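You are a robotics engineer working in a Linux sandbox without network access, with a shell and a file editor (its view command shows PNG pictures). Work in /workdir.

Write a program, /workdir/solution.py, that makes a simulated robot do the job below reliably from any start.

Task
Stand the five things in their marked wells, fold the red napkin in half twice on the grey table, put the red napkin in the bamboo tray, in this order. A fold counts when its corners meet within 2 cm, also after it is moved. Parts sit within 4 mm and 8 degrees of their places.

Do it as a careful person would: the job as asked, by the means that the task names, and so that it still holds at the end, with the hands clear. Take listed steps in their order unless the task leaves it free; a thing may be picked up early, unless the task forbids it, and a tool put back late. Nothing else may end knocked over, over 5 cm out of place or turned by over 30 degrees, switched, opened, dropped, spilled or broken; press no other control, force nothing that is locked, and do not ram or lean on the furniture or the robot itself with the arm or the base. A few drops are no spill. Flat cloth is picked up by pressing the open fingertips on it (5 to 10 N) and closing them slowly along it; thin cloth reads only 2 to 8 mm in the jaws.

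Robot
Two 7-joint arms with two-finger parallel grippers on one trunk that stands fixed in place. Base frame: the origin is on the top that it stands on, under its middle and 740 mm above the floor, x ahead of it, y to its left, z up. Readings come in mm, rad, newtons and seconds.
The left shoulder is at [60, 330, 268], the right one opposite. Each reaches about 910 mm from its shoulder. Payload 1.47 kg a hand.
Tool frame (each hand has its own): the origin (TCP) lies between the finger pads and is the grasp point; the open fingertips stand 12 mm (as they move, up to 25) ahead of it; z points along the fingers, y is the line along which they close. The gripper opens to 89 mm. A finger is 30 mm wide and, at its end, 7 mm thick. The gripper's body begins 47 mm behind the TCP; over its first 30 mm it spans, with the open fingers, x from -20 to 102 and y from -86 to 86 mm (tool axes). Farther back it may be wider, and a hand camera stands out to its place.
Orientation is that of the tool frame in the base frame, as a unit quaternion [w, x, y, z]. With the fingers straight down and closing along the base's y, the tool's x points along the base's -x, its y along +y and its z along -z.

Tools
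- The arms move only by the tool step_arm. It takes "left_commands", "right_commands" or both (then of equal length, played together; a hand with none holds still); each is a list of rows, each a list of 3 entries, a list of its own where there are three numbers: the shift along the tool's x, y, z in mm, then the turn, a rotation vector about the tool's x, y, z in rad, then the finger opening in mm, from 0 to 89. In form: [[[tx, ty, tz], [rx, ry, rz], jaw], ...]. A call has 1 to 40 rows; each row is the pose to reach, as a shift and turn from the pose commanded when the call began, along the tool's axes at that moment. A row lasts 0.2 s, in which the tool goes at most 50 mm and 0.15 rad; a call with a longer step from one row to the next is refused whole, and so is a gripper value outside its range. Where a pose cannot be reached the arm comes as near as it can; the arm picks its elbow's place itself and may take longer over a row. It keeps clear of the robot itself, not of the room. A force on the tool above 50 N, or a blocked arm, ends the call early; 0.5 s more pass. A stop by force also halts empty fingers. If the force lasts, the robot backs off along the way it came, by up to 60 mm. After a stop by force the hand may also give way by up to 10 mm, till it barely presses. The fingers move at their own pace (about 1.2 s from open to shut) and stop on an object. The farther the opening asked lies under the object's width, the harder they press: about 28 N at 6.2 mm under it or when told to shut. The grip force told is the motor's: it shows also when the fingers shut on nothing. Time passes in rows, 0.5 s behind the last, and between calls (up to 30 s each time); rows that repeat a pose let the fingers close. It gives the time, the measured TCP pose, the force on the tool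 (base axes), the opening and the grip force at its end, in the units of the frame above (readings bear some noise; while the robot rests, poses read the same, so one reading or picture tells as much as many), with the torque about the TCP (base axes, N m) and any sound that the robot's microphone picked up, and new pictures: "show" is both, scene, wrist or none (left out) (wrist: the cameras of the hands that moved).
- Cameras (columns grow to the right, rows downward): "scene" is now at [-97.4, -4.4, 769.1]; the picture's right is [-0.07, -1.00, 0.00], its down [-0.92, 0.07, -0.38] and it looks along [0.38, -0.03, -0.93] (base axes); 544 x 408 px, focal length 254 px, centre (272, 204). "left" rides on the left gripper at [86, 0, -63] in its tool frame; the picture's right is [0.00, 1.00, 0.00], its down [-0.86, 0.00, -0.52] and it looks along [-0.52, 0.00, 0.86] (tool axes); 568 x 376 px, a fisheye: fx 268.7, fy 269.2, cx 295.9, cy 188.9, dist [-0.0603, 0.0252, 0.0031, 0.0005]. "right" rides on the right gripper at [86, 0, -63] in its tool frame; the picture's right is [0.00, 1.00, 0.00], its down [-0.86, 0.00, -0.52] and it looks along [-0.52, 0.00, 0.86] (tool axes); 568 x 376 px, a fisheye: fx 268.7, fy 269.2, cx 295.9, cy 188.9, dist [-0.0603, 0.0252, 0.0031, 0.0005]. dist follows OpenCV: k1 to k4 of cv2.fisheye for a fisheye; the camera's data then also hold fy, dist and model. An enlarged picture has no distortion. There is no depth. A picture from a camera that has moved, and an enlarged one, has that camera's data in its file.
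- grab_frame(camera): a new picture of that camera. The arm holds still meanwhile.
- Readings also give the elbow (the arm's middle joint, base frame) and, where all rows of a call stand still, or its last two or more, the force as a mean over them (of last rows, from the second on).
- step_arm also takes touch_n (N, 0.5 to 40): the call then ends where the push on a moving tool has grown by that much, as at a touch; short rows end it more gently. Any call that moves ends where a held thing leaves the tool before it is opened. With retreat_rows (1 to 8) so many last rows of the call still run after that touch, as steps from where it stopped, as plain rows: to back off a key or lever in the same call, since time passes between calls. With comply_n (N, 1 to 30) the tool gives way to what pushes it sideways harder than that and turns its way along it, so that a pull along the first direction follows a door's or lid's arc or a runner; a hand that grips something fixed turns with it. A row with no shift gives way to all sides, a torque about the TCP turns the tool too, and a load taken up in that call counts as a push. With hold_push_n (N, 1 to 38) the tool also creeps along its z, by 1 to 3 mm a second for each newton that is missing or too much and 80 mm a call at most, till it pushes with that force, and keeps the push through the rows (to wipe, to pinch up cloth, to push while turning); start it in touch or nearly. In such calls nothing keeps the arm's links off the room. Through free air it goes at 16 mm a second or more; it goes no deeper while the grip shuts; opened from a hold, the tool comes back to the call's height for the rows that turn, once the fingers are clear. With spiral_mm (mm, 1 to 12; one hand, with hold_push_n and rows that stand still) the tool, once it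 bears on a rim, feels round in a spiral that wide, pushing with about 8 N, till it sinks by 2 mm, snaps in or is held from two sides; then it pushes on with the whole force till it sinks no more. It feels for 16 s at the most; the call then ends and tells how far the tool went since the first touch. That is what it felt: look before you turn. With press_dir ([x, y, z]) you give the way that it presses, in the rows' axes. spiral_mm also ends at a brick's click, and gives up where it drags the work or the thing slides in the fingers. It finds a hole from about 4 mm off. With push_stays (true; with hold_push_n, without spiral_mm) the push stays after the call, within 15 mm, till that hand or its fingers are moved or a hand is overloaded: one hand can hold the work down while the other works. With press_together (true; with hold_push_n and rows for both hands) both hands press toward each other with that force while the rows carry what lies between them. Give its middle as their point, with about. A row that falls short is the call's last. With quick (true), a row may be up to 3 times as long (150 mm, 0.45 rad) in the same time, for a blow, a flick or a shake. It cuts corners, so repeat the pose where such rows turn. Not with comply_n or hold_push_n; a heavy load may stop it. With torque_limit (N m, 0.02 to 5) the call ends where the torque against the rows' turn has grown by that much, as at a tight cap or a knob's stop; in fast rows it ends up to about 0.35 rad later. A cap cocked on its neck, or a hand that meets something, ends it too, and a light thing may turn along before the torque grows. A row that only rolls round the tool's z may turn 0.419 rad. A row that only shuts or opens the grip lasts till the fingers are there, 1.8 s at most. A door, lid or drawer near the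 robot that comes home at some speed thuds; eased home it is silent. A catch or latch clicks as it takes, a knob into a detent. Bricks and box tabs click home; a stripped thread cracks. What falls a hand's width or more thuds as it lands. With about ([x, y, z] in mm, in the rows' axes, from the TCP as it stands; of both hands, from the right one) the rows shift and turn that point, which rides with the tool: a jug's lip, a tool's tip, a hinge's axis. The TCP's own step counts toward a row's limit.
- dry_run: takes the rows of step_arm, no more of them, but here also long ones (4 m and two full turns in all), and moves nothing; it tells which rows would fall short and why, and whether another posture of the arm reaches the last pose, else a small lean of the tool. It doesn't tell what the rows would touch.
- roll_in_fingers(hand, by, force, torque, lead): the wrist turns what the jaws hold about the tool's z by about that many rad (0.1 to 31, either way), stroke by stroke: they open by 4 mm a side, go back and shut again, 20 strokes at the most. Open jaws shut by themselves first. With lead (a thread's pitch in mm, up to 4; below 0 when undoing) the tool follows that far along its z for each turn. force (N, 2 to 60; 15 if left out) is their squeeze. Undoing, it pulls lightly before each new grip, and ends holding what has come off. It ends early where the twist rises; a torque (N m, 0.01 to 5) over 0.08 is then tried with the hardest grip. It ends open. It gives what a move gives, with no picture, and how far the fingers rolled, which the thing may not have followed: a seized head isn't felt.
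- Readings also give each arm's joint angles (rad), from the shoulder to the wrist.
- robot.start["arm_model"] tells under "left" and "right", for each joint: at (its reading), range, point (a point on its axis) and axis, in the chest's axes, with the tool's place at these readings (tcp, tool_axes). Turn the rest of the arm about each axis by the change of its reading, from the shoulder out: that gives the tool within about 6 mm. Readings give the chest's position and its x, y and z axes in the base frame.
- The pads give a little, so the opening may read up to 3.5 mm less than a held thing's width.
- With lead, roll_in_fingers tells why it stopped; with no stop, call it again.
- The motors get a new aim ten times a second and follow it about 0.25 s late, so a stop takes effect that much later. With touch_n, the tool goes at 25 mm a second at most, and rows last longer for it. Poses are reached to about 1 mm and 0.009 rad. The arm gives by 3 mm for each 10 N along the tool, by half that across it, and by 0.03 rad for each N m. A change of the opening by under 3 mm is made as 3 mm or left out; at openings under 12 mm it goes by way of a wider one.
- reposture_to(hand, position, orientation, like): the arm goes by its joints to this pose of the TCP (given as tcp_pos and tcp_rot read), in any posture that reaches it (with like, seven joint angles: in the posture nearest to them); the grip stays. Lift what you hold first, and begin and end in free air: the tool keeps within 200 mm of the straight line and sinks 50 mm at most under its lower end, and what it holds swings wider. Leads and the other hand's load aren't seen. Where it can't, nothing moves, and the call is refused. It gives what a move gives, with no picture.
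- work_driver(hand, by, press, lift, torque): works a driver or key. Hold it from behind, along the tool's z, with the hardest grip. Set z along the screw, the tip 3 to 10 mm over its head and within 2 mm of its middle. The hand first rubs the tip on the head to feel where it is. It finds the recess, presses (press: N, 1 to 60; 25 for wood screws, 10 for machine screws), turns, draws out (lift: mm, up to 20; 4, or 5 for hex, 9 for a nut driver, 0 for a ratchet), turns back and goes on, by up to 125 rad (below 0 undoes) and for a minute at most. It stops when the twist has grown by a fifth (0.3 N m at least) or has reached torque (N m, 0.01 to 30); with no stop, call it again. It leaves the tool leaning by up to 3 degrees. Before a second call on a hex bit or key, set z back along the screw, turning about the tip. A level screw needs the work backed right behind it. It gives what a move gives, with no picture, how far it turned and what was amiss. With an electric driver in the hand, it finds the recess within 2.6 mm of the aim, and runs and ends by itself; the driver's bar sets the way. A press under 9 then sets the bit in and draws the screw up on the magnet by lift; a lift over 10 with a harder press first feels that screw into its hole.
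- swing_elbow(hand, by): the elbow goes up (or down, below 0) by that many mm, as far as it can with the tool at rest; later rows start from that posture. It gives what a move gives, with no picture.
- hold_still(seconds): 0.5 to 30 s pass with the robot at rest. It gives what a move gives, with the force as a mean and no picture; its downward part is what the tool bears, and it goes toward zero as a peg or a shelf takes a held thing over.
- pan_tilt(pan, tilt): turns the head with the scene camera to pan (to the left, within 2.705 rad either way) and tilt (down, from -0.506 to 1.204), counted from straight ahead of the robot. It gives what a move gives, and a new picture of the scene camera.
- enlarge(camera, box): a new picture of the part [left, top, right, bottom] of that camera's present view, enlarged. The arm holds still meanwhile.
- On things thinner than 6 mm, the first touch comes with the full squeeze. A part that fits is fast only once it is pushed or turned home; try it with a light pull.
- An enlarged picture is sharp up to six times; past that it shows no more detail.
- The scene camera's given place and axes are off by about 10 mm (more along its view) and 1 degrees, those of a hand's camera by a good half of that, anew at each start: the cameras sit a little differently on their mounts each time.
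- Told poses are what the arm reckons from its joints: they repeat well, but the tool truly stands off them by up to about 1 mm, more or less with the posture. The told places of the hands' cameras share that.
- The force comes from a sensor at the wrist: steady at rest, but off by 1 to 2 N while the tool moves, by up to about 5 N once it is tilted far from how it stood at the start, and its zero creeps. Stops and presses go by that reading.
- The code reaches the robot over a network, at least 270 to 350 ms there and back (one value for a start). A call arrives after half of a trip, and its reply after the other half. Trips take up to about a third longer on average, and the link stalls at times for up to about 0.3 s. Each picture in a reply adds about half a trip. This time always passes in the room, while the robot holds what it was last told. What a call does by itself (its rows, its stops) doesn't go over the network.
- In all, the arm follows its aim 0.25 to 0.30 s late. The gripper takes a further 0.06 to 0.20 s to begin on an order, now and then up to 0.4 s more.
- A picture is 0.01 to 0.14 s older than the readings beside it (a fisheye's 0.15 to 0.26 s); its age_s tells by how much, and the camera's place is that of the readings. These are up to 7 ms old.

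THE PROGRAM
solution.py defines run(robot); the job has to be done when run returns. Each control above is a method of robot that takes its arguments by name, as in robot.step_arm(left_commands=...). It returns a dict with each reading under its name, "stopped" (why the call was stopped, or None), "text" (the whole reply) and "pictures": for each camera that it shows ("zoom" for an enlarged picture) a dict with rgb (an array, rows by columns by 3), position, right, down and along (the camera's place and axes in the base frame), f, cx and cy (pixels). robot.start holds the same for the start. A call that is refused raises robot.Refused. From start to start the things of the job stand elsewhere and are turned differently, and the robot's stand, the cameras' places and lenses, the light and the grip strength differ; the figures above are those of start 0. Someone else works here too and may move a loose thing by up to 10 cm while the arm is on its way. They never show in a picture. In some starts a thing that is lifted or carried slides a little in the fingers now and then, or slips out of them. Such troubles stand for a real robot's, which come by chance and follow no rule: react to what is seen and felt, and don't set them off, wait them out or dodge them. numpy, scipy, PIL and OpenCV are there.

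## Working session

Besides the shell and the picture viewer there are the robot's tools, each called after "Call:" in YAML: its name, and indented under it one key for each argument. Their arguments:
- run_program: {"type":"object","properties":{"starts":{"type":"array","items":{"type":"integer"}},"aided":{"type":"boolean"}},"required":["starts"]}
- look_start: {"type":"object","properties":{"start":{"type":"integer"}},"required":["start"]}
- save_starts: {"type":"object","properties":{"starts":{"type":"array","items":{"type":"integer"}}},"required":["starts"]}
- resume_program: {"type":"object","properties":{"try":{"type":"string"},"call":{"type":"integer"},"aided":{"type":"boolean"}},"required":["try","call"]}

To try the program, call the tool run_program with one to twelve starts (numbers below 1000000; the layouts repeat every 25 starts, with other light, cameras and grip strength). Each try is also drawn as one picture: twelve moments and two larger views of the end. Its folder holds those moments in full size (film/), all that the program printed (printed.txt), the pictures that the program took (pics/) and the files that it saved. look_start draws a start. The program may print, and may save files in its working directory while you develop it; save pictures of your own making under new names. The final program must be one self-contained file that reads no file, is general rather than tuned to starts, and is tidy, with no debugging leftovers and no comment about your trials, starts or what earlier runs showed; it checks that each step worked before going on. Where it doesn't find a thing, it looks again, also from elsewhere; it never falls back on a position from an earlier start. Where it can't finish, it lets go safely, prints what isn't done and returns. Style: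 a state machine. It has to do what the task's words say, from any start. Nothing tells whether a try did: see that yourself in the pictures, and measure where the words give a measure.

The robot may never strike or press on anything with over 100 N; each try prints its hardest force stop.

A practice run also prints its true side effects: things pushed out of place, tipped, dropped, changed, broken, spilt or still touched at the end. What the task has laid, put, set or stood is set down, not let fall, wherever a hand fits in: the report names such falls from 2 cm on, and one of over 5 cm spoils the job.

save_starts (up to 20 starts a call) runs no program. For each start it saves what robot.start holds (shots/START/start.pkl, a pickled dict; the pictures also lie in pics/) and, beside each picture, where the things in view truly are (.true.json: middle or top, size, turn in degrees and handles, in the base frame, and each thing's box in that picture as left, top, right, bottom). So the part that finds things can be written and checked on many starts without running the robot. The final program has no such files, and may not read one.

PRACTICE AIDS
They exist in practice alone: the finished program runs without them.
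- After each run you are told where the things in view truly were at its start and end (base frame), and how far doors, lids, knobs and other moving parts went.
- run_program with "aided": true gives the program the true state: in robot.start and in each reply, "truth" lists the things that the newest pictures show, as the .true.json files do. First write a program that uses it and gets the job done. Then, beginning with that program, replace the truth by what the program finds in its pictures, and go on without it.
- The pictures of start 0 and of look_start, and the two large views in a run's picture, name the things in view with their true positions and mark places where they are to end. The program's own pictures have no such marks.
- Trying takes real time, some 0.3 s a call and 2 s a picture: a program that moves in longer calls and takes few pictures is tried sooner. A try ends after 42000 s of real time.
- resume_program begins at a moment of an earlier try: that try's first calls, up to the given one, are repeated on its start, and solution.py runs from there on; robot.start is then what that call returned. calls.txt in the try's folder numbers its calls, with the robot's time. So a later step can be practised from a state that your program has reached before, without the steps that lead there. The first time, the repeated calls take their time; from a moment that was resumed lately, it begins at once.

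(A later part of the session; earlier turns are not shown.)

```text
truly, at the start (base frame, mm): salt shaker middle [344.0, -375.0, 32.0], turned -40.0 degrees; pepper shaker middle [434.0, -275.0, 32.0], turned -85.0 degrees; oil cruet middle [188.0, -210.0, 38.0], turned -135.0 degrees; toothpick case middle [404.0, -338.0, 36.0], turned 104.0 degrees; water cup middle [234.0, -396.0, 36.0], turned -122.0 degrees; red napkin middle [267.0, -50.0, 20.0], its own corners [[243.0, -77.0, 1.0], [164.0, -22.0, 23.0], [229.0, 43.0, 1.0], [378.0, -119.0, 1.0]], 31% lying open; grey table top [154.0, -15.0, 0.0], turned -90.0 degrees; taste tray top [340.0, 270.0, 5.0], turned 90.0 degrees; hand grip middle [286.0, -560.0, 6.0], turned 90.0 degrees; cap nut middle [196.0, -555.0, 9.0], turned -90.0 degrees; bamboo tray middle [300.0, 270.0, 10.0], turned 90.0 degrees
truly, at the end (base frame, mm): salt shaker middle [187.0, 170.0, 37.0], turned 0.0 degrees; pepper shaker middle [186.0, 216.0, 37.0], turned -71.0 degrees; oil cruet middle [186.0, 265.0, 43.0], turned -148.0 degrees; toothpick case middle [186.0, 309.0, 41.0], turned 112.0 degrees; water cup middle [186.0, 360.0, 41.0], turned -64.0 degrees; red napkin middle [338.0, 250.0, 8.0], its own corners [[405.0, 177.0, 23.0], [420.0, 171.0, 6.0], [419.0, 173.0, 7.0], [402.0, 186.0, 17.0]], 27% lying open; grey table top [154.0, -15.0, 0.0], turned -90.0 degrees; taste tray top [339.0, 270.0, 5.0], turned 90.0 degrees; red mailer left inner wall middle [344.0, 624.0, 2.0], turned to 0.0 degrees (shut 90.0, open 0.0); red mailer left wall top middle [344.0, 657.0, 2.0], turned to 0.0 degrees (shut 90.0, open 0.0); red mailer left outer wall middle [344.0, 691.0, 2.0], turned to -0.0 degrees (shut 90.0, open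 0.0); red mailer left front ear middle [426.0, 702.0, 2.0], turned to -0.0 degrees (shut 90.0, open 0.0); sea salt tin middle [301.0, 525.0, 9.0], turned 176.0 degrees; red mailer left back ear middle [263.0, 702.0, 2.0], turned to 0.0 degrees (shut 90.0, open 0.0); red mailer middle [344.0, 810.0, 2.0], turned 90.0 degrees; red mailer front wall middle [427.0, 810.0, 2.0], turned to 0.0 degrees (shut 90.0, open 0.0)
truly, parts that move: red mailer left inner wall turns from 90 (shut) to 0 (open) degrees: 0 at the start, 0 to 0 on the way, 0 at the end; red mailer left wall top turns from 90 (shut) to 0 (open) degrees: 0 at the start, 0 to 0 on the way, 0 at the end; red mailer left outer wall turns from 90 (shut) to 0 (open) degrees: -0 at the start, -0 to -0 on the way, -0 at the end; red mailer left front ear turns from 90 (shut) to 0 (open) degrees: -0 at the start, -0 to -0 on the way, -0 at the end; red mailer front wall turns from 90 (shut) to 0 (open) degrees: 0 at the start, 0 to 0 on the way, 0 at the end; red mailer left lid wing turns from 90 (shut) to 0 (open) degrees: 0 at the start, 0 to 0 on the way, 0 at the end; red mailer back wall turns from 90 (shut) to 0 (open) degrees: -0 at the start, -0 to -0 on the way, -0 at the end; red mailer left back ear turns from 90 (shut) to 0 (open) degrees: 0 at the start, 0 to 0 on the way, 0 at the end

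start 70: the program ran to its end; ended at 848 s after 369 calls; force stops 0; side effects: none; picture: runs/064_start70/film.png
truly, at the start (base frame, mm): salt shaker middle [306.0, -185.0, 32.0], turned 112.0 degrees; pepper shaker middle [398.0, -426.0, 32.0], turned -72.0 degrees; oil cruet middle [379.0, -371.0, 38.0], turned 89.0 degrees; toothpick case middle [196.0, -367.0, 36.0], turned 56.0 degrees; water cup middle [298.0, -290.0, 36.0], turned 143.0 degrees; red napkin middle [281.0, -30.0, 17.0], its own corners [[264.0, -87.0, 1.0], [178.0, -21.0, 21.0], [260.0, 77.0, 1.0], [402.0, -99.0, 3.0]], 30% lying open; grey table top [153.0, -15.0, 0.0], turned -90.0 degrees; taste tray top [340.0, 270.0, 5.0], turned 90.0 degrees; spacer tube middle [85.0, -705.0, 53.0], turned 90.0 degrees; crossbar middle [205.0, -685.0, 9.0], turned 90.0 degrees; press spindle middle [85.0, -650.0, 49.0], turned 90.0 degrees; juice cup middle [285.0, -745.0, 20.0], turned 90.0 degrees; spacer tube middle [85.0, -755.0, 53.0], turned 90.0 degrees; seed catcher middle [285.0, -655.0, 10.0], turned 90.0 degrees; star nut middle [148.0, -675.0, 9.0], turned -90.0 degrees; star nut middle [148.0, -750.0, 9.0], turned -90.0 degrees
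truly, at the end (base frame, mm): salt shaker middle [188.0, 169.0, 37.0], turned 112.0 degrees; pepper shaker middle [189.0, 215.0, 37.0], turned -26.0 degrees; oil cruet middle [188.0, 264.0, 43.0], turned 96.0 degrees; toothpick case middle [188.0, 309.0, 41.0], turned 104.0 degrees; water cup middle [187.0, 359.0, 41.0], turned 165.0 degrees; red napkin middle [337.0, 248.0, 7.0], its own corners [[419.0, 173.0, 6.0], [418.0, 171.0, 7.0], [423.0, 170.0, 10.0], [409.0, 166.0, 9.0]], 27% lying open; grey table top [153.0, -15.0, 0.0], turned -90.0 degrees; taste tray top [340.0, 270.0, 5.0], turned 90.0 degrees; red mailer left inner wall middle [344.0, 624.0, 2.0], turned to 0.0 degrees (shut 90.0, open 0.0); red mailer left wall top middle [344.0, 657.0, 2.0], turned to 0.0 degrees (shut 90.0, open 0.0); red mailer left outer wall middle [344.0, 691.0, 2.0], turned to -0.0 degrees (shut 90.0, open 0.0); red mailer left front ear middle [426.0, 702.0, 2.0], turned to -0.0 degrees (shut 90.0, open 0.0); sea salt tin middle [300.0, 525.0, 9.0], turned 176.0 degrees; red mailer left back ear middle [263.0, 702.0, 2.0], turned to 0.0 degrees (shut 90.0, open 0.0); red mailer middle [344.0, 810.0, 2.0], turned 90.0 degrees; red mailer front wall middle [427.0, 810.0, 2.0], turned to 0.0 degrees (shut 90.0, open 0.0)
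truly, parts that move: red mailer left inner wall turns from 90 (shut) to 0 (open) degrees: 0 at the start, 0 to 0 on the way, 0 at the end; red mailer left wall top turns from 90 (shut) to 0 (open) degrees: 0 at the start, 0 to 0 on the way, 0 at the end; red mailer left outer wall turns from 90 (shut) to 0 (open) degrees: -0 at the start, -0 to -0 on the way, -0 at the end; red mailer left front ear turns from 90 (shut) to 0 (open) degrees: -0 at the start, -0 to -0 on the way, -0 at the end; red mailer left back ear turns from 90 (shut) to 0 (open) degrees: 0 at the start, 0 to 0 on the way, 0 at the end; red mailer front wall turns from 90 (shut) to 0 (open) degrees: 0 at the start, 0 to 0 on the way, 0 at the end; red mailer tuck flap turns from 90 (shut) to 0 (open) degrees: -0 at the start, -0 to -0 on the way, -0 at the end; red mailer left lid wing turns from 90 (shut) to 0 (open) degrees: 0 at the start, 0 to 0 on the way, 0 at the end
```

```bash
cd /workdir && ls -d runs/06[34]* && for s in 59 60 61 65 66; do echo "=== $s"; grep -E "Trouble|pinch |pinched|TRUE|square|STATE (fold|slide|turn|stow|check_tray|stand|lay)|scooped|Not done|job is" runs/064_start$s/log.txt | cut -c1-200; done | head -300
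```

```text
runs/064_start59
runs/064_start60
runs/064_start61
runs/064_start62
runs/064_start63
runs/064_start64
runs/064_start65
runs/064_start66
runs/064_start67
runs/064_start68
runs/064_start69
runs/064_start70
=== 59
   TRUE [[245, -89, 5], [171, -16, 19], [210, 87, 1], [431, -29, 1]] 0.36 top 54.0 max 261.0
   square [[162, 12], [194, -116], [454, -48], [338, 139]] sides [217. 132. 270. 219.] stray 32.0 area 0.36 front 500.5
   pinch y {'right': ([230.0, 54.0], 3.4, 'corner', 2, 39)}
   pinched [1.9]
   TRUE [[331, -280, 2], [225, -141, 16], [276, 82, 1], [304, -105, 1]] 0.38 top 33.0 max 366.0
   square [[226, -69], [348, -325], [394, 1], [298, 145]] sides [227. 283. 329. 174.] stray 44.5 area 0.37 front 500.5
   pinch y {'left': ([293.0, 90.0], 2.8, 'corner', 2, 18), 'right': ([236.0, -112.0], -0.1, 'corner', 1, 31)}
   pinched [3.4, 2.3]
   TRUE [[468, 61, 1], [468, -267, 2], [173, -272, 1], [202, -53, 1]] 0.82 top 26.0 max 445.0
   square [[178, 19], [175, -261], [475, -271], [472, 72]] sides [299. 280. 301. 343.] stray 33.5 area 0.83 front 500.5
   pinch y {'left': ([456.0, 28.0], -3.1, 'corner', 0, 35), 'right': ([459.0, -234.0], 6.2, 'corner', 1, 34)}
   pinched [2.3, 2.3]
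   TRUE [[204, 85, 1], [475, 89, 1], [474, -239, 1], [186, -184, 1]] 0.91 top 24.0 max 422.0
   square [[143, -228], [478, -248], [474, 88], [169, 90]] sides [319. 336. 336. 305.] stray 31.1 area 0.95 front 500.5
   pinch y {'left': ([462.0, 54.0], -3.0, 'corner', 1, 37), 'right': ([465.0, -209.0], 6.2, 'corner', 2, 31)}
   pinched [2.3, 2.3]
   TRUE [[136, -235, 6], [142, 91, 2], [477, 88, 1], [426, -209, 1]] 0.97 top 10.0 max 470.0
   square [[130, -246], [462, -245], [477, 85], [141, 88]] sides [334. 332. 330. 337.] stray 25.3 area 1.0 front 500.5
   pinch edge {'left': ([153.0, 53.0], 3.1, 'corner', 1, 40), 'right': ([144.0, -204.0], 3.2, 'corner', 0, 32)}
   pinched [2.3, 1.9]
   TRUE [[164, -236, 1], [160, 91, 1], [490, 99, 1], [495, -234, 1]] 0.98 top 6.0 max 467.0
   square [[160, 85], [167, -247], [502, -234], [492, 97]] sides [332. 332. 335. 332.] stray 5.2 area 1.0 front 500.5
STATE fold_once 649.2 call 301
   pinch half {'left': ([324.0, 75.0], -1.6, 'corner', 1, 165), 'right': ([329.0, -225.0], -1.6, 'corner', 0, 166)}
   pinched [1.9, 1.9]
   TRUE [[474, 52, 1], [142, 66, 1], [135, 68, 1], [449, 50, 1]] 0.51 top 18.0 max 339.0
   square [[134, 69], [139, -99], [473, -92], [476, 70]] sides [342. 168. 334. 162.] stray 19.0 area 0.5 front 500.5
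   TRUE [[474, 52, 1], [142, 66, 1], [135, 68, 1], [449, 50, 1]] 0.51 top 18.0 max 339.0
   square [[133, 70], [138, -99], [473, -92], [475, 70]] sides [342. 170. 335. 162.] stray 18.8 area 0.51 front 500.5
   pinch y {'left': ([168.0, 54.0], -1.5, 'corner', 1, 29), 'right': ([386.0, 59.0], 7.8, 'corner', 3, 64)}
   pinched [2.3, 2.3]
   TRUE [[517, -239, -11], [195, -237, 1], [199, 97, 1], [453, 32, 9]] 0.92 top 15.0 max 463.0
   square [[195, 94], [197, -241], [525, -239], [504, 86]] sides [309. 335. 328. 325.] stray 28.4 area 0.95 front 500.5
   pinch edge {'left': ([210.0, 60.0], 3.1, 'corner', 2, 39), 'right': ([212.0, -207.0], 3.1, 'corner', 1, 34)}
   pinched [2.3, 2.3]
   TRUE [[481, -238, 3], [153, -217, 2], [168, 114, 1], [499, 92, 1]] 0.99 top 5.0 max 471.0
   square [[156, -225], [487, -240], [502, 92], [167, 111]] sides [337. 332. 332. 336.] stray 5.1 area 1.01 front 500.5
STATE fold_once 855.4 call 384
   pinch half {'left': ([331.0, 85.0], -1.6, 'corner', 2, 165), 'right': ([320.0, -216.0], -1.6, 'corner', 0, 162)}
   pinched [1.9, 1.9]
   TRUE [[473, 65, 3], [468, 64, 1], [132, 51, 1], [157, 53, 1]] 0.5 top 18.0 max 341.0
   square [[129, 66], [138, -98], [471, -94], [471, 72]] sides [342. 164. 334. 167.] stray 19.1 area 0.51 front 500.5
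   TRUE [[473, 65, 3], [468, 64, 1], [132, 51, 1], [157, 53, 1]] 0.5 top 18.0 max 341.0
   square [[129, 66], [137, -98], [471, -94], [471, 73]] sides [343. 164. 335. 167.] stray 18.8 area 0.51 front 500.5
   pinch y {'left': ([215.0, 55.0], -1.5, 'corner', 3, 58), 'right': ([435.0, 56.0], 7.7, 'corner', 1, 34)}
   pinched [1.9, 1.9]
   TRUE [[478, 103, 4], [466, -224, 3], [194, -196, 1], [228, 57, 1]] 0.82 top 26.0 max 412.0
   square [[154, -218], [469, -227], [480, 99], [222, 105]] sides [330. 316. 326. 258.] stray 15.5 area 0.84 front 500.5
   pinch y {'left': ([465.0, 71.0], -3.0, 'corner', 0, 35), 'right': ([455.0, -190.0], 6.2, 'corner', 1, 36)}
   pinched [2.3, 2.3]
   TRUE [[142, 89, 2], [474, 91, 1], [479, -241, 1], [176, -204, 4]] 0.96 top 12.0 max 472.0
   square [[140, 85], [149, -239], [482, -249], [474, 88]] sides [334. 324. 332. 338.] stray 19.2 area 1.0 front 500.5
   pinch y {'left': ([461.0, 55.0], -3.0, 'corner', 1, 39), 'right': ([467.0, -209.0], 6.3, 'corner', 2, 34)}
   pinched [2.3, 2.3]
   TRUE [[144, -195, 1], [195, 82, 1], [468, 94, 1], [431, -217, 1]] 0.86 top 28.0 max 434.0
   square [[152, -225], [458, -252], [469, 90], [171, 91]] sides [317. 307. 343. 298.] stray 25.2 area 0.9 front 500.5
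   pinch y {'left': ([452.0, 60.0], -3.2, 'corner', 2, 37), 'right': ([449.0, -155.0], 6.2, 'corner', 3, 64)}
   pinched [2.3, 2.3]
   TRUE [[457, -222, 1], [200, -226, 11], [196, 95, 1], [421, 50, 6]] 0.83 top 42.0 max 411.0
   square [[193, 94], [189, -247], [487, -232], [457, 89]] sides [264. 342. 299. 323.] stray 18.4 area 0.84 front 500.5
Not done: the napkin is not folded twice; the napkin is not in the tray.
=== 60
   TRUE [[254, -73, 1], [199, -16, 1], [258, 69, 1], [338, -150, 1]] 0.31 top 53.0 max 233.0
   square [[151, -57], [363, -199], [392, 18], [260, 67]] sides [166. 255. 218. 141.] stray 37.6 area 0.31 front 500.29999999999995
   pinch y {'left': ([285.0, 42.0], -1.9, 'corner', 2, 38), 'right': ([372.0, -93.0], 6.1, 'corner', 3, 67)}
   pinched [2.1, 2.1]
   TRUE [[509, -163, 1], [198, -219, 1], [203, 110, 11], [483, 40, 2]] 0.83 top 34.0 max 410.0
   square [[194, -221], [479, -216], [497, 89], [191, 110]] sides [330. 285. 306. 307.] stray 25.8 area 0.85 front 500.29999999999995
   pinch edge {'left': ([205.0, 75.0], 2.9, 'corner', 2, 35), 'right': ([208.0, -186.0], 0.0, 'corner', 1, 35)}
   pinched [2.3, 2.3]
   TRUE [[472, -255, 1], [150, -226, 1], [167, 106, 2], [497, 77, 1]] 0.98 top 9.0 max 473.0
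   square [[148, -230], [476, -258], [499, 77], [165, 102]] sides [332. 329. 336. 335.] stray 4.6 area 1.01 front 500.29999999999995
STATE fold_once 430.3 call 217
   pinch half {'left': ([329.0, 73.0], 4.6, 'corner', 2, 165), 'right': ([309.0, -227.0], 4.6, 'corner', 1, 159)}
   pinched [2.1, 2.1]
   TRUE [[474, 69, 1], [468, 66, 1], [131, 58, 1], [143, 63, 3]] 0.51 top 18.0 max 343.0
   square [[138, -97], [470, -95], [472, 73], [127, 65]] sides [162. 331. 168. 344.] stray 11.9 area 0.5 front 500.29999999999995
STATE slide_out 514.1 call 243
   TRUE [[524, 69, -12], [520, 66, -10], [186, 62, 1], [198, 67, 3]] 0.5 top 18.0 max 338.0
   square [[190, -93], [519, -97], [522, 72], [183, 68]] sides [161. 329. 170. 339.] stray 9.8 area 0.5 front 500.29999999999995
STATE fold_again 554.3 call 257
   scooped [3.2, 2.3]
   SNAP scooped [[518, 63, 30], [514, 61, 23], [189, 65, 1], [201, 70, 3]] max 330.0 [3.2, 2.3]
   TRUE [[181, 69, 4], [195, 68, 4], [183, 63, 1], [190, 67, 2]] 0.26 top 17.0 max 14.0
   square [[179, 67], [193, -102], [358, -88], [347, 80]] sides [169. 169. 166. 169.] stray 3.9 area 0.26 front 500.29999999999995
STATE turn_round 616.2 call 284
   TRUE [[392, -14, 4], [381, -23, 3], [388, -10, 1], [385, -18, 2]] 0.27 top 15.0 max 15.0
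   square [[152, -11], [270, -134], [391, -16], [273, 104]] sides [166. 170. 169. 168.] stray 3.0 area 0.26 front 500.29999999999995
STATE slide_out 646.4 call 296
Trouble: there is no way to slide the napkin
   TRUE [[392, -14, 4], [381, -23, 3], [388, -10, 1], [385, -18, 2]] 0.27 top 15.0 max 15.0
   square [[151, -10], [269, -135], [391, -15], [272, 105]] sides [167. 171. 170. 169.] stray 2.9 area 0.26 front 500.29999999999995
   pinch y {'left': ([202.0, 19.0], -0.8, 'corner', 1, 184), 'right': ([356.0, 0.0], 7.0, 'corner', 2, 33)}
   pinched [4.4, 2.1]
   TRUE [[288, -75, 1], [456, 38, 1], [270, -83, 1], [289, -89, 1]] 0.27 top 29.0 max 222.0
   square [[191, 45], [239, -116], [472, 48], [332, 109]] sides [155. 167. 285. 153.] stray 31.7 area 0.27 front 500.29999999999995
   pinch y {'right': ([423.0, 55.0], 6.9, 'corner', 1, 37)}
   pinched [2.3]
   TRUE [[327, -92, 1], [320, 102, 1], [342, -114, 1], [214, -273, 1]] 0.44 top 41.0 max 390.0
   square [[147, -314], [370, -223], [378, -83], [298, 148]] sides [486. 241. 140. 245.] stray 50.8 area 0.45 front 500.29999999999995
   pinch y {'left': ([273.0, 39.0], -0.1, 'corner', 1, 79), 'right': ([198.0, -196.0], -0.4, 'corner', 3, 79)}
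   pinched [2.3, 2.8]
   TRUE [[309, -107, 1], [110, -237, 1], [290, -58, 1], [474, -189, 4]] 0.53 top 23.0 max 367.0
   square [[70, -239], [210, -274], [567, -240], [304, -25]] sides [317. 144. 360. 340.] stray 59.9 area 0.55 front 500.29999999999995
   pinch y {'left': ([315.0, -65.0], 0.9, 'corner', 2, 25), 'right': ([469.0, -180.0], 7.1, 'corner', 3, 10)}
   pinched [2.3, 2.3]
   TRUE [[470, -242, 7], [196, -102, 2], [265, 66, 4], [390, 29, 1]] 0.78 top 25.0 max 370.0
   square [[163, -123], [495, -280], [475, 87], [224, 117]] sides [247. 367. 367. 252.] stray 42.7 area 0.8 front 500.29999999999995
   pinch y {'left': ([225.0, -129.0], 0.5, 'corner', 1, 40), 'right': ([441.0, -226.0], 1.4, 'corner', 0, 33)}
   pinched [2.1, 2.3]
   TRUE [[468, -259, 1], [215, -167, 10], [155, -30, 1], [388, 31, 1]] 0.75 top 36.0 max 388.0
   square [[112, 2], [188, -243], [475, -270], [408, 70]] sides [304. 257. 288. 346.] stray 27.3 area 0.78 front 500.29999999999995
   pinch y {'left': ([411.0, -20.0], -2.9, 'corner', 3, 56), 'right': ([451.0, -230.0], 6.4, 'corner', 0, 34)}
   pinched [2.3, 2.3]
   TRUE [[475, 92, 1], [439, -192, 10], [200, -212, 2], [261, 42, 2]] 0.78 top 31.0 max 410.0
   square [[138, -222], [417, -242], [482, 90], [216, 94]] sides [325. 279. 338. 266.] stray 36.8 area 0.8 front 500.29999999999995
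   pinch y {'left': ([458.0, 59.0], -3.2, 'corner', 0, 37), 'right': ([406.0, -154.0], 6.0, 'corner', 1, 50)}
   pinched [2.3, 2.3]
   TRUE [[258, 91, 1], [515, 75, 25], [425, -113, 3], [276, -178, 1]] 0.72 top 40.0 max 349.0
   square [[215, 93], [230, -212], [474, -194], [512, 110]] sides [298. 305. 245. 306.] stray 28.7 area 0.74 front 500.29999999999995
   pinch y {'left': ([240.0, 59.0], 0.0, 'corner', 0, 37), 'right': ([242.0, -128.0], 0.2, 'corner', 3, 61)}
   pinched [3.2, 2.3]
Trouble: row 1 steps farther than a row can; nothing moved
STATE lay_down 1173.8 call 505
   TRUE [[218, 42, 18], [176, -53, 15], [394, -38, 1], [391, 31, 4]] 0.31 top 40.0 max 231.0
   square [[189, -51], [416, -67], [456, 87], [176, 66]] sides [117. 227. 160. 280.] stray 24.1 area 0.3 front 500.29999999999995
   pinch y {'right': ([411.0, 60.0], 7.5, 'corner', 3, 36)}
   pinched [2.1]
   TRUE [[263, -138, 7], [304, -215, 24], [342, -93, 23], [292, 34, 25]] 0.31 top 48.0 max 249.0
   square [[188, -12], [253, -263], [365, -144], [287, 112]] sides [159. 259. 163. 268.] stray 40.5 area 0.31 front 500.29999999999995
Not done: the napkin is not folded twice; the napkin is not in the tray.
=== 61
Trouble: stopped in row 6 (right hand): the held thing left the tool; the commanded pose is now the measured one
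STATE stand_up 212.7 call 116
STATE stand_up 270.4 call 149
   TRUE [[250, -168, 1], [146, -79, 30], [213, 8, 1], [392, -174, 4]] 0.33 top 55.0 max 265.0
   square [[136, -81], [186, -192], [400, -181], [337, 46]] sides [238. 122. 215. 236.] stray 44.0 area 0.35 front 499.6
   pinch y {'left': ([245.0, -9.0], -1.5, 'corner', 2, 36), 'right': ([370.0, -125.0], 6.4, 'corner', 3, 54)}
   pinched [2.4, 2.0]
   TRUE [[484, -242, 1], [179, -277, 2], [163, 53, 1], [496, 45, 4]] 0.88 top 34.0 max 452.0
   square [[178, -278], [457, -277], [482, 47], [156, 51]] sides [329. 279. 325. 326.] stray 23.8 area 0.89 front 499.6
   pinch edge {'left': ([172.0, 16.0], 0.0, 'corner', 2, 38), 'right': ([189.0, -246.0], 0.1, 'corner', 1, 33)}
   pinched [2.0, 2.4]
   TRUE [[498, -283, 1], [168, -276, 2], [166, 55, 1], [498, 52, 4]] 0.99 top 5.0 max 474.0
   square [[163, 50], [170, -283], [504, -284], [499, 51]] sides [336. 333. 334. 335.] stray 4.2 area 1.01 front 499.6
STATE fold_once 664.3 call 348
   pinch half {'left': ([328.0, 32.0], -1.5, 'corner', 2, 164), 'right': ([334.0, -267.0], -1.5, 'corner', 0, 164)}
   pinched [2.0, 2.0]
   TRUE [[520, 20, -49], [518, 20, -43], [226, 82, 8], [237, 68, 7]] 0.34 top 54.0 max 306.0
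   square [[241, 29], [515, -144], [508, 50], [208, 102]] sides [ 80. 324. 193. 305.] stray 22.9 area 0.32 front 499.6
   TRUE [[520, 20, -49], [518, 20, -43], [226, 82, 8], [237, 68, 7]] 0.34 top 54.0 max 306.0
   square [[201, 56], [515, -145], [509, 46], [259, 99]] sides [ 72. 373. 191. 255.] stray 24.2 area 0.32 front 499.6
   pinch y {'right': ([314.0, -0.0], 5.5, 'corner', 3, 103)}
   pinched [3.1]
   TRUE [[356, -148, 1], [316, -238, 1], [271, 2, 1], [282, 39, 1]] 0.31 top 36.0 max 279.0
   square [[241, 79], [260, -299], [397, -226], [310, 65]] sides [ 70. 378. 155. 303.] stray 48.9 area 0.31 front 499.6
   pinch y {'right': ([329.0, -245.0], 5.4, 'corner', 1, 15)}
   pinched [2.4]
   TRUE [[270, -167, 18], [288, 37, 6], [278, -201, 2], [323, -260, 1]] 0.38 top 39.0 max 299.0
   square [[224, -147], [322, -274], [449, -180], [296, 115]] sides [272. 160. 158. 332.] stray 50.8 area 0.38 front 499.6
   pinch y {'left': ([318.0, 35.0], -2.2, 'corner', 1, 30), 'right': ([406.0, -132.0], 6.6, 'corner', 0, 141)}
   pinched [2.0, 3.7]
   TRUE [[423, -101, 18], [167, 5, 10], [340, -222, 10], [488, -46, 1]] 0.53 top 24.0 max 325.0
   square [[137, 25], [343, -235], [525, -24], [459, 55]] sides [324. 332. 279. 102.] stray 19.4 area 0.54 front 499.6
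   pinch y {'left': ([187.0, -15.0], 3.7, 'corner', 1, 28), 'right': ([328.0, -191.0], 0.7, 'corner', 2, 33)}
   pinched [2.4, 2.4]
   TRUE [[344, -79, 3], [154, -280, 1], [468, -309, 4], [425, 10, 1]] 0.7 top 29.0 max 397.0
   square [[160, -304], [476, -319], [426, 17], [241, -8]] sides [307. 317. 340. 187.] stray 13.7 area 0.72 front 499.6
   pinch y {'left': ([416.0, -24.0], -2.9, 'corner', 3, 35), 'right': ([454.0, -277.0], 6.3, 'corner', 2, 35)}
   pinched [2.4, 2.4]
   TRUE [[137, -280, 1], [459, -272, 18], [474, 43, 1], [143, 47, 1]] 0.97 top 23.0 max 467.0
   square [[135, -288], [459, -295], [474, 40], [138, 43]] sides [331. 324. 335. 337.] stray 12.2 area 1.0 front 499.6
   pinch edge {'left': ([152.0, 10.0], -0.0, 'corner', 3, 38), 'right': ([150.0, -252.0], -0.0, 'corner', 0, 31)}
   pinched [2.4, 2.0]
   TRUE [[168, -277, 1], [496, -262, 7], [495, 62, 1], [179, 39, 1]] 0.97 top 18.0 max 471.0
   square [[160, 49], [169, -283], [498, -273], [498, 60]] sides [338. 332. 329. 333.] stray 11.9 area 1.0 front 499.6
   pinch edge {'left': ([201.0, -269.0], 1.5, 'corner', 0, 34), 'right': ([455.0, -263.0], -4.3, 'corner', 1, 41)}
   pinched [2.4, 1.7]
   TRUE [[168, 50, 2], [191, -270, 1], [498, -287, 1], [496, 45, 1]] 0.99 top 12.0 max 472.0
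   square [[161, 46], [169, -287], [500, -289], [498, 47]] sides [337. 333. 331. 336.] stray 13.8 area 1.01 front 499.6
   pinch edge {'left': ([462.0, 35.0], 4.7, 'corner', 3, 36), 'right': ([198.0, 34.0], -1.6, 'corner', 0, 34)}
   pinched [2.4, 2.4]
   TRUE [[159, -279, 2], [483, -261, 1], [490, 54, 1], [177, 36, 1]] 0.97 top 16.0 max 470.0
   square [[160, 46], [160, -290], [492, -279], [491, 53]] sides [331. 336. 332. 332.] stray 14.9 area 1.0 front 499.6
   pinch edge {'left': ([195.0, -276.0], 1.4, 'corner', 0, 36), 'right': ([453.0, -268.0], -4.2, 'corner', 1, 30)}
   pinched [2.4, 1.7]
   TRUE [[168, 47, 4], [228, -210, 1], [490, -259, 1], [496, 37, 1]] 0.85 top 20.0 max 444.0
   square [[186, -245], [491, -280], [500, 38], [164, 48]] sides [293. 307. 318. 336.] stray 9.2 area 0.88 front 499.6
Not done: the napkin is not folded twice; the napkin is not in the tray.
=== 65
   TRUE [[247, -151, 1], [180, -69, 16], [289, 33, 1], [349, -169, 1]] 0.31 top 59.0 max 211.0
   square [[140, -105], [312, -214], [437, -114], [326, 36]] sides [233. 205. 160. 187.] stray 38.0 area 0.33 front 500.4
   pinch y {'left': ([312.0, 1.0], -2.0, 'corner', 2, 39), 'right': ([386.0, -126.0], 6.0, 'corner', 3, 57)}
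   pinched [1.9, 1.9]
   TRUE [[483, -280, 1], [190, -259, 1], [260, 47, 1], [458, -18, 1]] 0.79 top 20.0 max 396.0
   square [[184, -261], [483, -294], [478, 41], [221, 47]] sides [310. 301. 335. 257.] stray 13.5 area 0.81 front 500.4
   pinch y {'left': ([229.0, -9.0], -0.4, 'corner', 2, 65), 'right': ([204.0, -231.0], -0.1, 'corner', 1, 31)}
   pinched [1.9, 2.4]
   TRUE [[451, 24, 2], [458, -309, 1], [178, -308, 1], [196, -43, 1]] 0.84 top 30.0 max 430.0
   square [[133, -56], [145, -316], [463, -315], [454, 27]] sides [331. 261. 319. 342.] stray 20.7 area 0.87 front 500.4
   pinch y {'left': ([441.0, -15.0], -3.0, 'corner', 0, 40), 'right': ([447.0, -280.0], 6.3, 'corner', 1, 31)}
   pinched [2.4, 2.9]
   TRUE [[140, 42, 2], [476, 40, 2], [486, -273, 1], [198, -234, 1]] 0.92 top 21.0 max 468.0
   square [[129, 40], [189, -294], [483, -283], [471, 42]] sides [342. 339. 294. 325.] stray 13.8 area 0.95 front 500.4
   pinch edge {'left': ([440.0, 28.0], 4.6, 'corner', 1, 38), 'right': ([173.0, 27.0], -1.5, 'corner', 0, 36)}
   pinched [2.4, 2.4]
   TRUE [[154, -278, 2], [155, 51, 2], [481, 56, 1], [485, -274, 1]] 0.97 top 7.0 max 467.0
   square [[155, 45], [155, -292], [491, -280], [483, 52]] sides [328. 337. 336. 332.] stray 6.3 area 1.01 front 500.4
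STATE fold_once 564.3 call 267
   pinch half {'left': ([313.0, 31.0], 4.7, 'corner', 1, 159), 'right': ([319.0, -271.0], 4.7, 'corner', 0, 166)}
   pinched [1.9, 1.9]
   TRUE [[480, 26, 1], [146, 14, 1], [145, 17, 1], [476, 27, 1]] 0.48 top 28.0 max 335.0
   square [[140, 21], [166, -138], [482, -138], [481, 30]] sides [341. 161. 316. 168.] stray 13.4 area 0.49 front 500.4
   TRUE [[480, 26, 1], [146, 14, 1], [145, 17, 1], [476, 27, 1]] 0.48 top 28.0 max 335.0
   square [[139, 21], [165, -139], [483, -139], [481, 30]] sides [342. 162. 317. 168.] stray 13.7 area 0.49 front 500.4
   pinch edge {'left': ([443.0, 11.0], 4.6, 'corner', 3, 37), 'right': ([177.0, 3.0], -1.5, 'corner', 1, 33)}
   pinched [2.4, 2.4]
   TRUE [[483, -15, 1], [487, -282, 1], [159, -282, 1], [158, 49, 1]] 0.91 top 19.0 max 467.0
   square [[154, 40], [159, -296], [492, -285], [483, 8]] sides [331. 335. 333. 294.] stray 8.3 area 0.94 front 500.4
   pinch edge {'left': ([194.0, -282.0], 1.4, 'corner', 2, 35), 'right': ([456.0, -270.0], 1.5, 'corner', 1, 33)}
   pinched [2.4, 2.4]
   TRUE [[491, -270, 1], [156, -258, 3], [158, 65, 1], [487, 66, 1]] 0.98 top 8.0 max 472.0
   square [[162, 60], [161, -271], [497, -275], [487, 62]] sides [326. 331. 335. 338.] stray 7.3 area 1.0 front 500.4
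STATE fold_once 782.7 call 354
   pinch half {'left': ([321.0, 44.0], 4.7, 'corner', 2, 164), 'right': ([326.0, -259.0], 4.7, 'corner', 0, 166)}
   pinched [1.9, 1.9]
   TRUE [[507, 150, -100], [499, 153, -85], [280, 134, 14], [293, 144, 12]] 0.25 top 35.0 max 255.0
   square [[285, 143], [525, 15], [542, 85], [407, 256]] sides [167. 272.  71. 218.] stray 27.9 area 0.24 front 500.4
   TRUE [[507, 150, -100], [499, 153, -85], [280, 134, 14], [293, 144, 12]] 0.25 top 35.0 max 255.0
   square [[281, 140], [525, 27], [548, 75], [408, 257]] sides [173. 269.  54. 229.] stray inf area 0.24 front 500.4
   pinch y {'right': ([391.0, 215.0], 2.6, 'corner', 3, 121)}
   pinched [2.9]
   TRUE [[288, -241, 1], [284, -283, 2], [232, 24, 1], [289, -1, 1]] 0.31 top 45.0 max 311.0
   square [[216, 22], [277, -287], [368, -267], [335, 59]] sides [125. 315.  93. 328.] stray 22.9 area 0.31 front 500.4
   pinch y {'right': ([312.0, -263.0], 5.0, 'corner', 0, 32)}
   pinched [2.9]
   TRUE [[267, 42, 18], [279, 34, 18], [263, -96, 9], [303, -173, 1]] 0.29 top 39.0 max 219.0
   square [[264, 68], [282, -213], [422, -192], [362, 78]] sides [ 99. 282. 142. 277.] stray 20.3 area 0.3 front 500.4
   pinch y {'left': ([346.0, 48.0], -2.5, 'corner', 1, 68), 'right': ([394.0, -161.0], 5.9, 'corner', 3, 92)}
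   pinched [2.9, 3.1]
   TRUE [[171, -43, 9], [155, -24, 2], [401, -111, 1], [462, -55, 1]] 0.36 top 36.0 max 309.0
   square [[126, 34], [195, -71], [487, -99], [508, 42]] sides [382. 127. 293. 143.] stray 32.8 area 0.36 front 500.4
   pinch edge {'left': ([451.0, 29.0], -1.4, 'corner', 3, 85), 'right': ([192.0, 23.0], -1.0, 'corner', 1, 60)}
   pinched [2.9, 4.1]
   TRUE [[446, -157, 1], [204, -290, 2], [309, -29, 1], [290, 60, 2]] 0.65 top 35.0 max 360.0
   square [[150, 55], [163, -306], [449, -162], [290, 100]] sides [147. 362. 320. 306.] stray 31.4 area 0.67 front 500.4
   pinch y {'left': ([308.0, 42.0], -2.5, 'corner', 3, 25), 'right': ([417.0, -137.0], 6.8, 'corner', 0, 35)}
   pinched [1.9, 2.4]
   TRUE [[474, 51, 1], [459, -246, 3], [149, -229, 1], [226, -2, 14]] 0.84 top 29.0 max 429.0
   square [[143, -262], [450, -284], [477, 51], [194, 49]] sides [315. 308. 336. 283.] stray 26.6 area 0.86 front 500.4
Not done: the napkin is not folded twice; the napkin is not in the tray.
=== 66
   TRUE [[302, -73, 1], [213, -13, 23], [289, 76, 1], [450, -89, 4]] 0.3 top 58.0 max 250.0
   square [[219, -7], [254, -106], [471, -93], [365, 130]] sides [200. 105. 217. 247.] stray 39.0 area 0.3 front 500.6
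   pinch y {'left': ([346.0, 77.0], -1.9, 'corner', 2, 57), 'right': ([432.0, -56.0], 6.4, 'corner', 3, 38)}
   pinched [2.0, 2.0]
   TRUE [[467, -152, 1], [304, -190, 1], [242, 26, 1], [475, 89, 3]] 0.52 top 35.0 max 327.0
   square [[291, -204], [436, -180], [462, 90], [195, 91]] sides [310. 147. 271. 267.] stray 27.3 area 0.52 front 500.6
   pinch y {'left': ([216.0, 46.0], 2.9, 'corner', 2, 33), 'right': ([284.0, -155.0], 0.1, 'corner', 1, 40)}
   pinched [9.0, 1.6]
   TRUE [[492, -142, 1], [379, -132, 1], [201, -231, 9], [222, -32, 7]] 0.59 top 44.0 max 304.0
   square [[242, -8], [101, -273], [469, -255], [501, -114]] sides [280. 301. 368. 145.] stray 46.4 area 0.6 front 500.6
   pinch y {'left': ([251.0, -51.0], -1.7, 'corner', 3, 35), 'right': ([446.0, -119.0], 4.5, 'corner', 0, 52)}
   pinched [2.0, 2.7]
   TRUE [[495, 62, 1], [474, -138, 1], [227, -156, 2], [201, 74, 4]] 0.71 top 34.0 max 346.0
   square [[149, -159], [474, -174], [495, 93], [192, 87]] sides [250. 325. 267. 304.] stray 32.0 area 0.73 front 500.6
   pinch y {'left': ([477.0, 42.0], -3.2, 'corner', 0, 27), 'right': ([462.0, -138.0], 6.3, 'corner', 1, 12)}
   pinched [2.0, 2.3]
   TRUE [[306, 66, 2], [479, 55, 5], [472, -167, 1], [188, -198, 2]] 0.72 top 32.0 max 386.0
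   square [[183, -226], [475, -239], [477, 90], [244, 91]] sides [323. 292. 329. 233.] stray 26.5 area 0.76 front 500.6
   pinch y {'left': ([463.0, 55.0], -3.2, 'corner', 1, 16), 'right': ([455.0, -152.0], 6.5, 'corner', 2, 23)}
   pinched [2.0, 2.0]
   TRUE [[187, -137, 1], [228, 91, 2], [460, 105, 1], [473, -165, 6]] 0.76 top 22.0 max 365.0
   square [[178, -174], [470, -215], [508, 106], [196, 84]] sides [259. 295. 322. 313.] stray 40.5 area 0.78 front 500.6
   pinch y {'left': ([229.0, -159.0], 1.4, 'corner', 0, 47), 'right': ([433.0, -172.0], -1.1, 'corner', 3, 40)}
   pinched [3.5, 1.6]
   TRUE [[167, -222, 1], [198, 22, 2], [455, 2, 4], [437, -234, 1]] 0.73 top 31.0 max 365.0
   square [[156, -254], [432, -283], [459, 26], [173, 24]] sides [279. 278. 311. 286.] stray 19.8 area 0.75 front 500.6
   pinch y {'left': ([188.0, -23.0], 0.2, 'corner', 1, 46), 'right': ([172.0, -237.0], 0.1, 'corner', 0, 16)}
   pinched [2.0, 2.7]
   TRUE [[456, -248, 1], [178, -247, 5], [166, -2, 4], [457, 35, 1]] 0.75 top 26.0 max 397.0
   square [[169, 28], [184, -258], [451, -256], [482, 50]] sides [314. 286. 267. 308.] stray 30.9 area 0.77 front 500.6
   pinch y {'left': ([185.0, 9.0], -1.1, 'corner', 2, 22), 'right': ([382.0, 28.0], 4.6, 'corner', 3, 75)}
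   pinched [2.3, 2.3]
   TRUE [[483, -209, 1], [227, -150, 1], [215, 76, 8], [418, 72, 3]] 0.66 top 28.0 max 391.0
   square [[220, 86], [226, -198], [486, -223], [455, 99]] sides [235. 284. 261. 324.] stray 13.3 area 0.68 front 500.6
   pinch y {'left': ([446.0, 67.0], -2.6, 'corner', 3, 29), 'right': ([468.0, -191.0], 6.3, 'corner', 0, 23)}
   pinched [2.7, 2.3]
   TRUE [[409, 69, 4], [386, -185, 9], [135, -137, 7], [181, 56, 10]] 0.68 top 27.0 max 343.0
   square [[113, -144], [411, -199], [467, 91], [165, 85]] sides [235. 304. 295. 302.] stray 27.0 area 0.71 front 500.6
   pinch y {'left': ([437.0, 53.0], -2.8, 'corner', 0, 32), 'right': ([404.0, -150.0], 6.1, 'corner', 1, 40)}
   pinched [3.9, 1.6]
Trouble: a hand does not hold the napkin
STATE lay_down 968.0 call 421
   TRUE [[305, 1, 15], [305, -72, 1], [288, -74, 4], [293, -169, 1]] 0.2 top 54.0 max 171.0
   square [[238, -2], [250, -199], [376, -187], [312, 56]] sides [ 94. 198. 126. 251.] stray 23.5 area 0.2 front 500.6
   pinch y {'left': ([312.0, 15.0], -2.8, 'corner', 0, 15), 'right': ([356.0, -169.0], 5.1, 'corner', 3, 63)}
   pinched [4.7, 13.3]
   TRUE [[226, 78, 29], [248, -55, 1], [400, -72, 28], [422, -24, 1]] 0.33 top 52.0 max 230.0
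```

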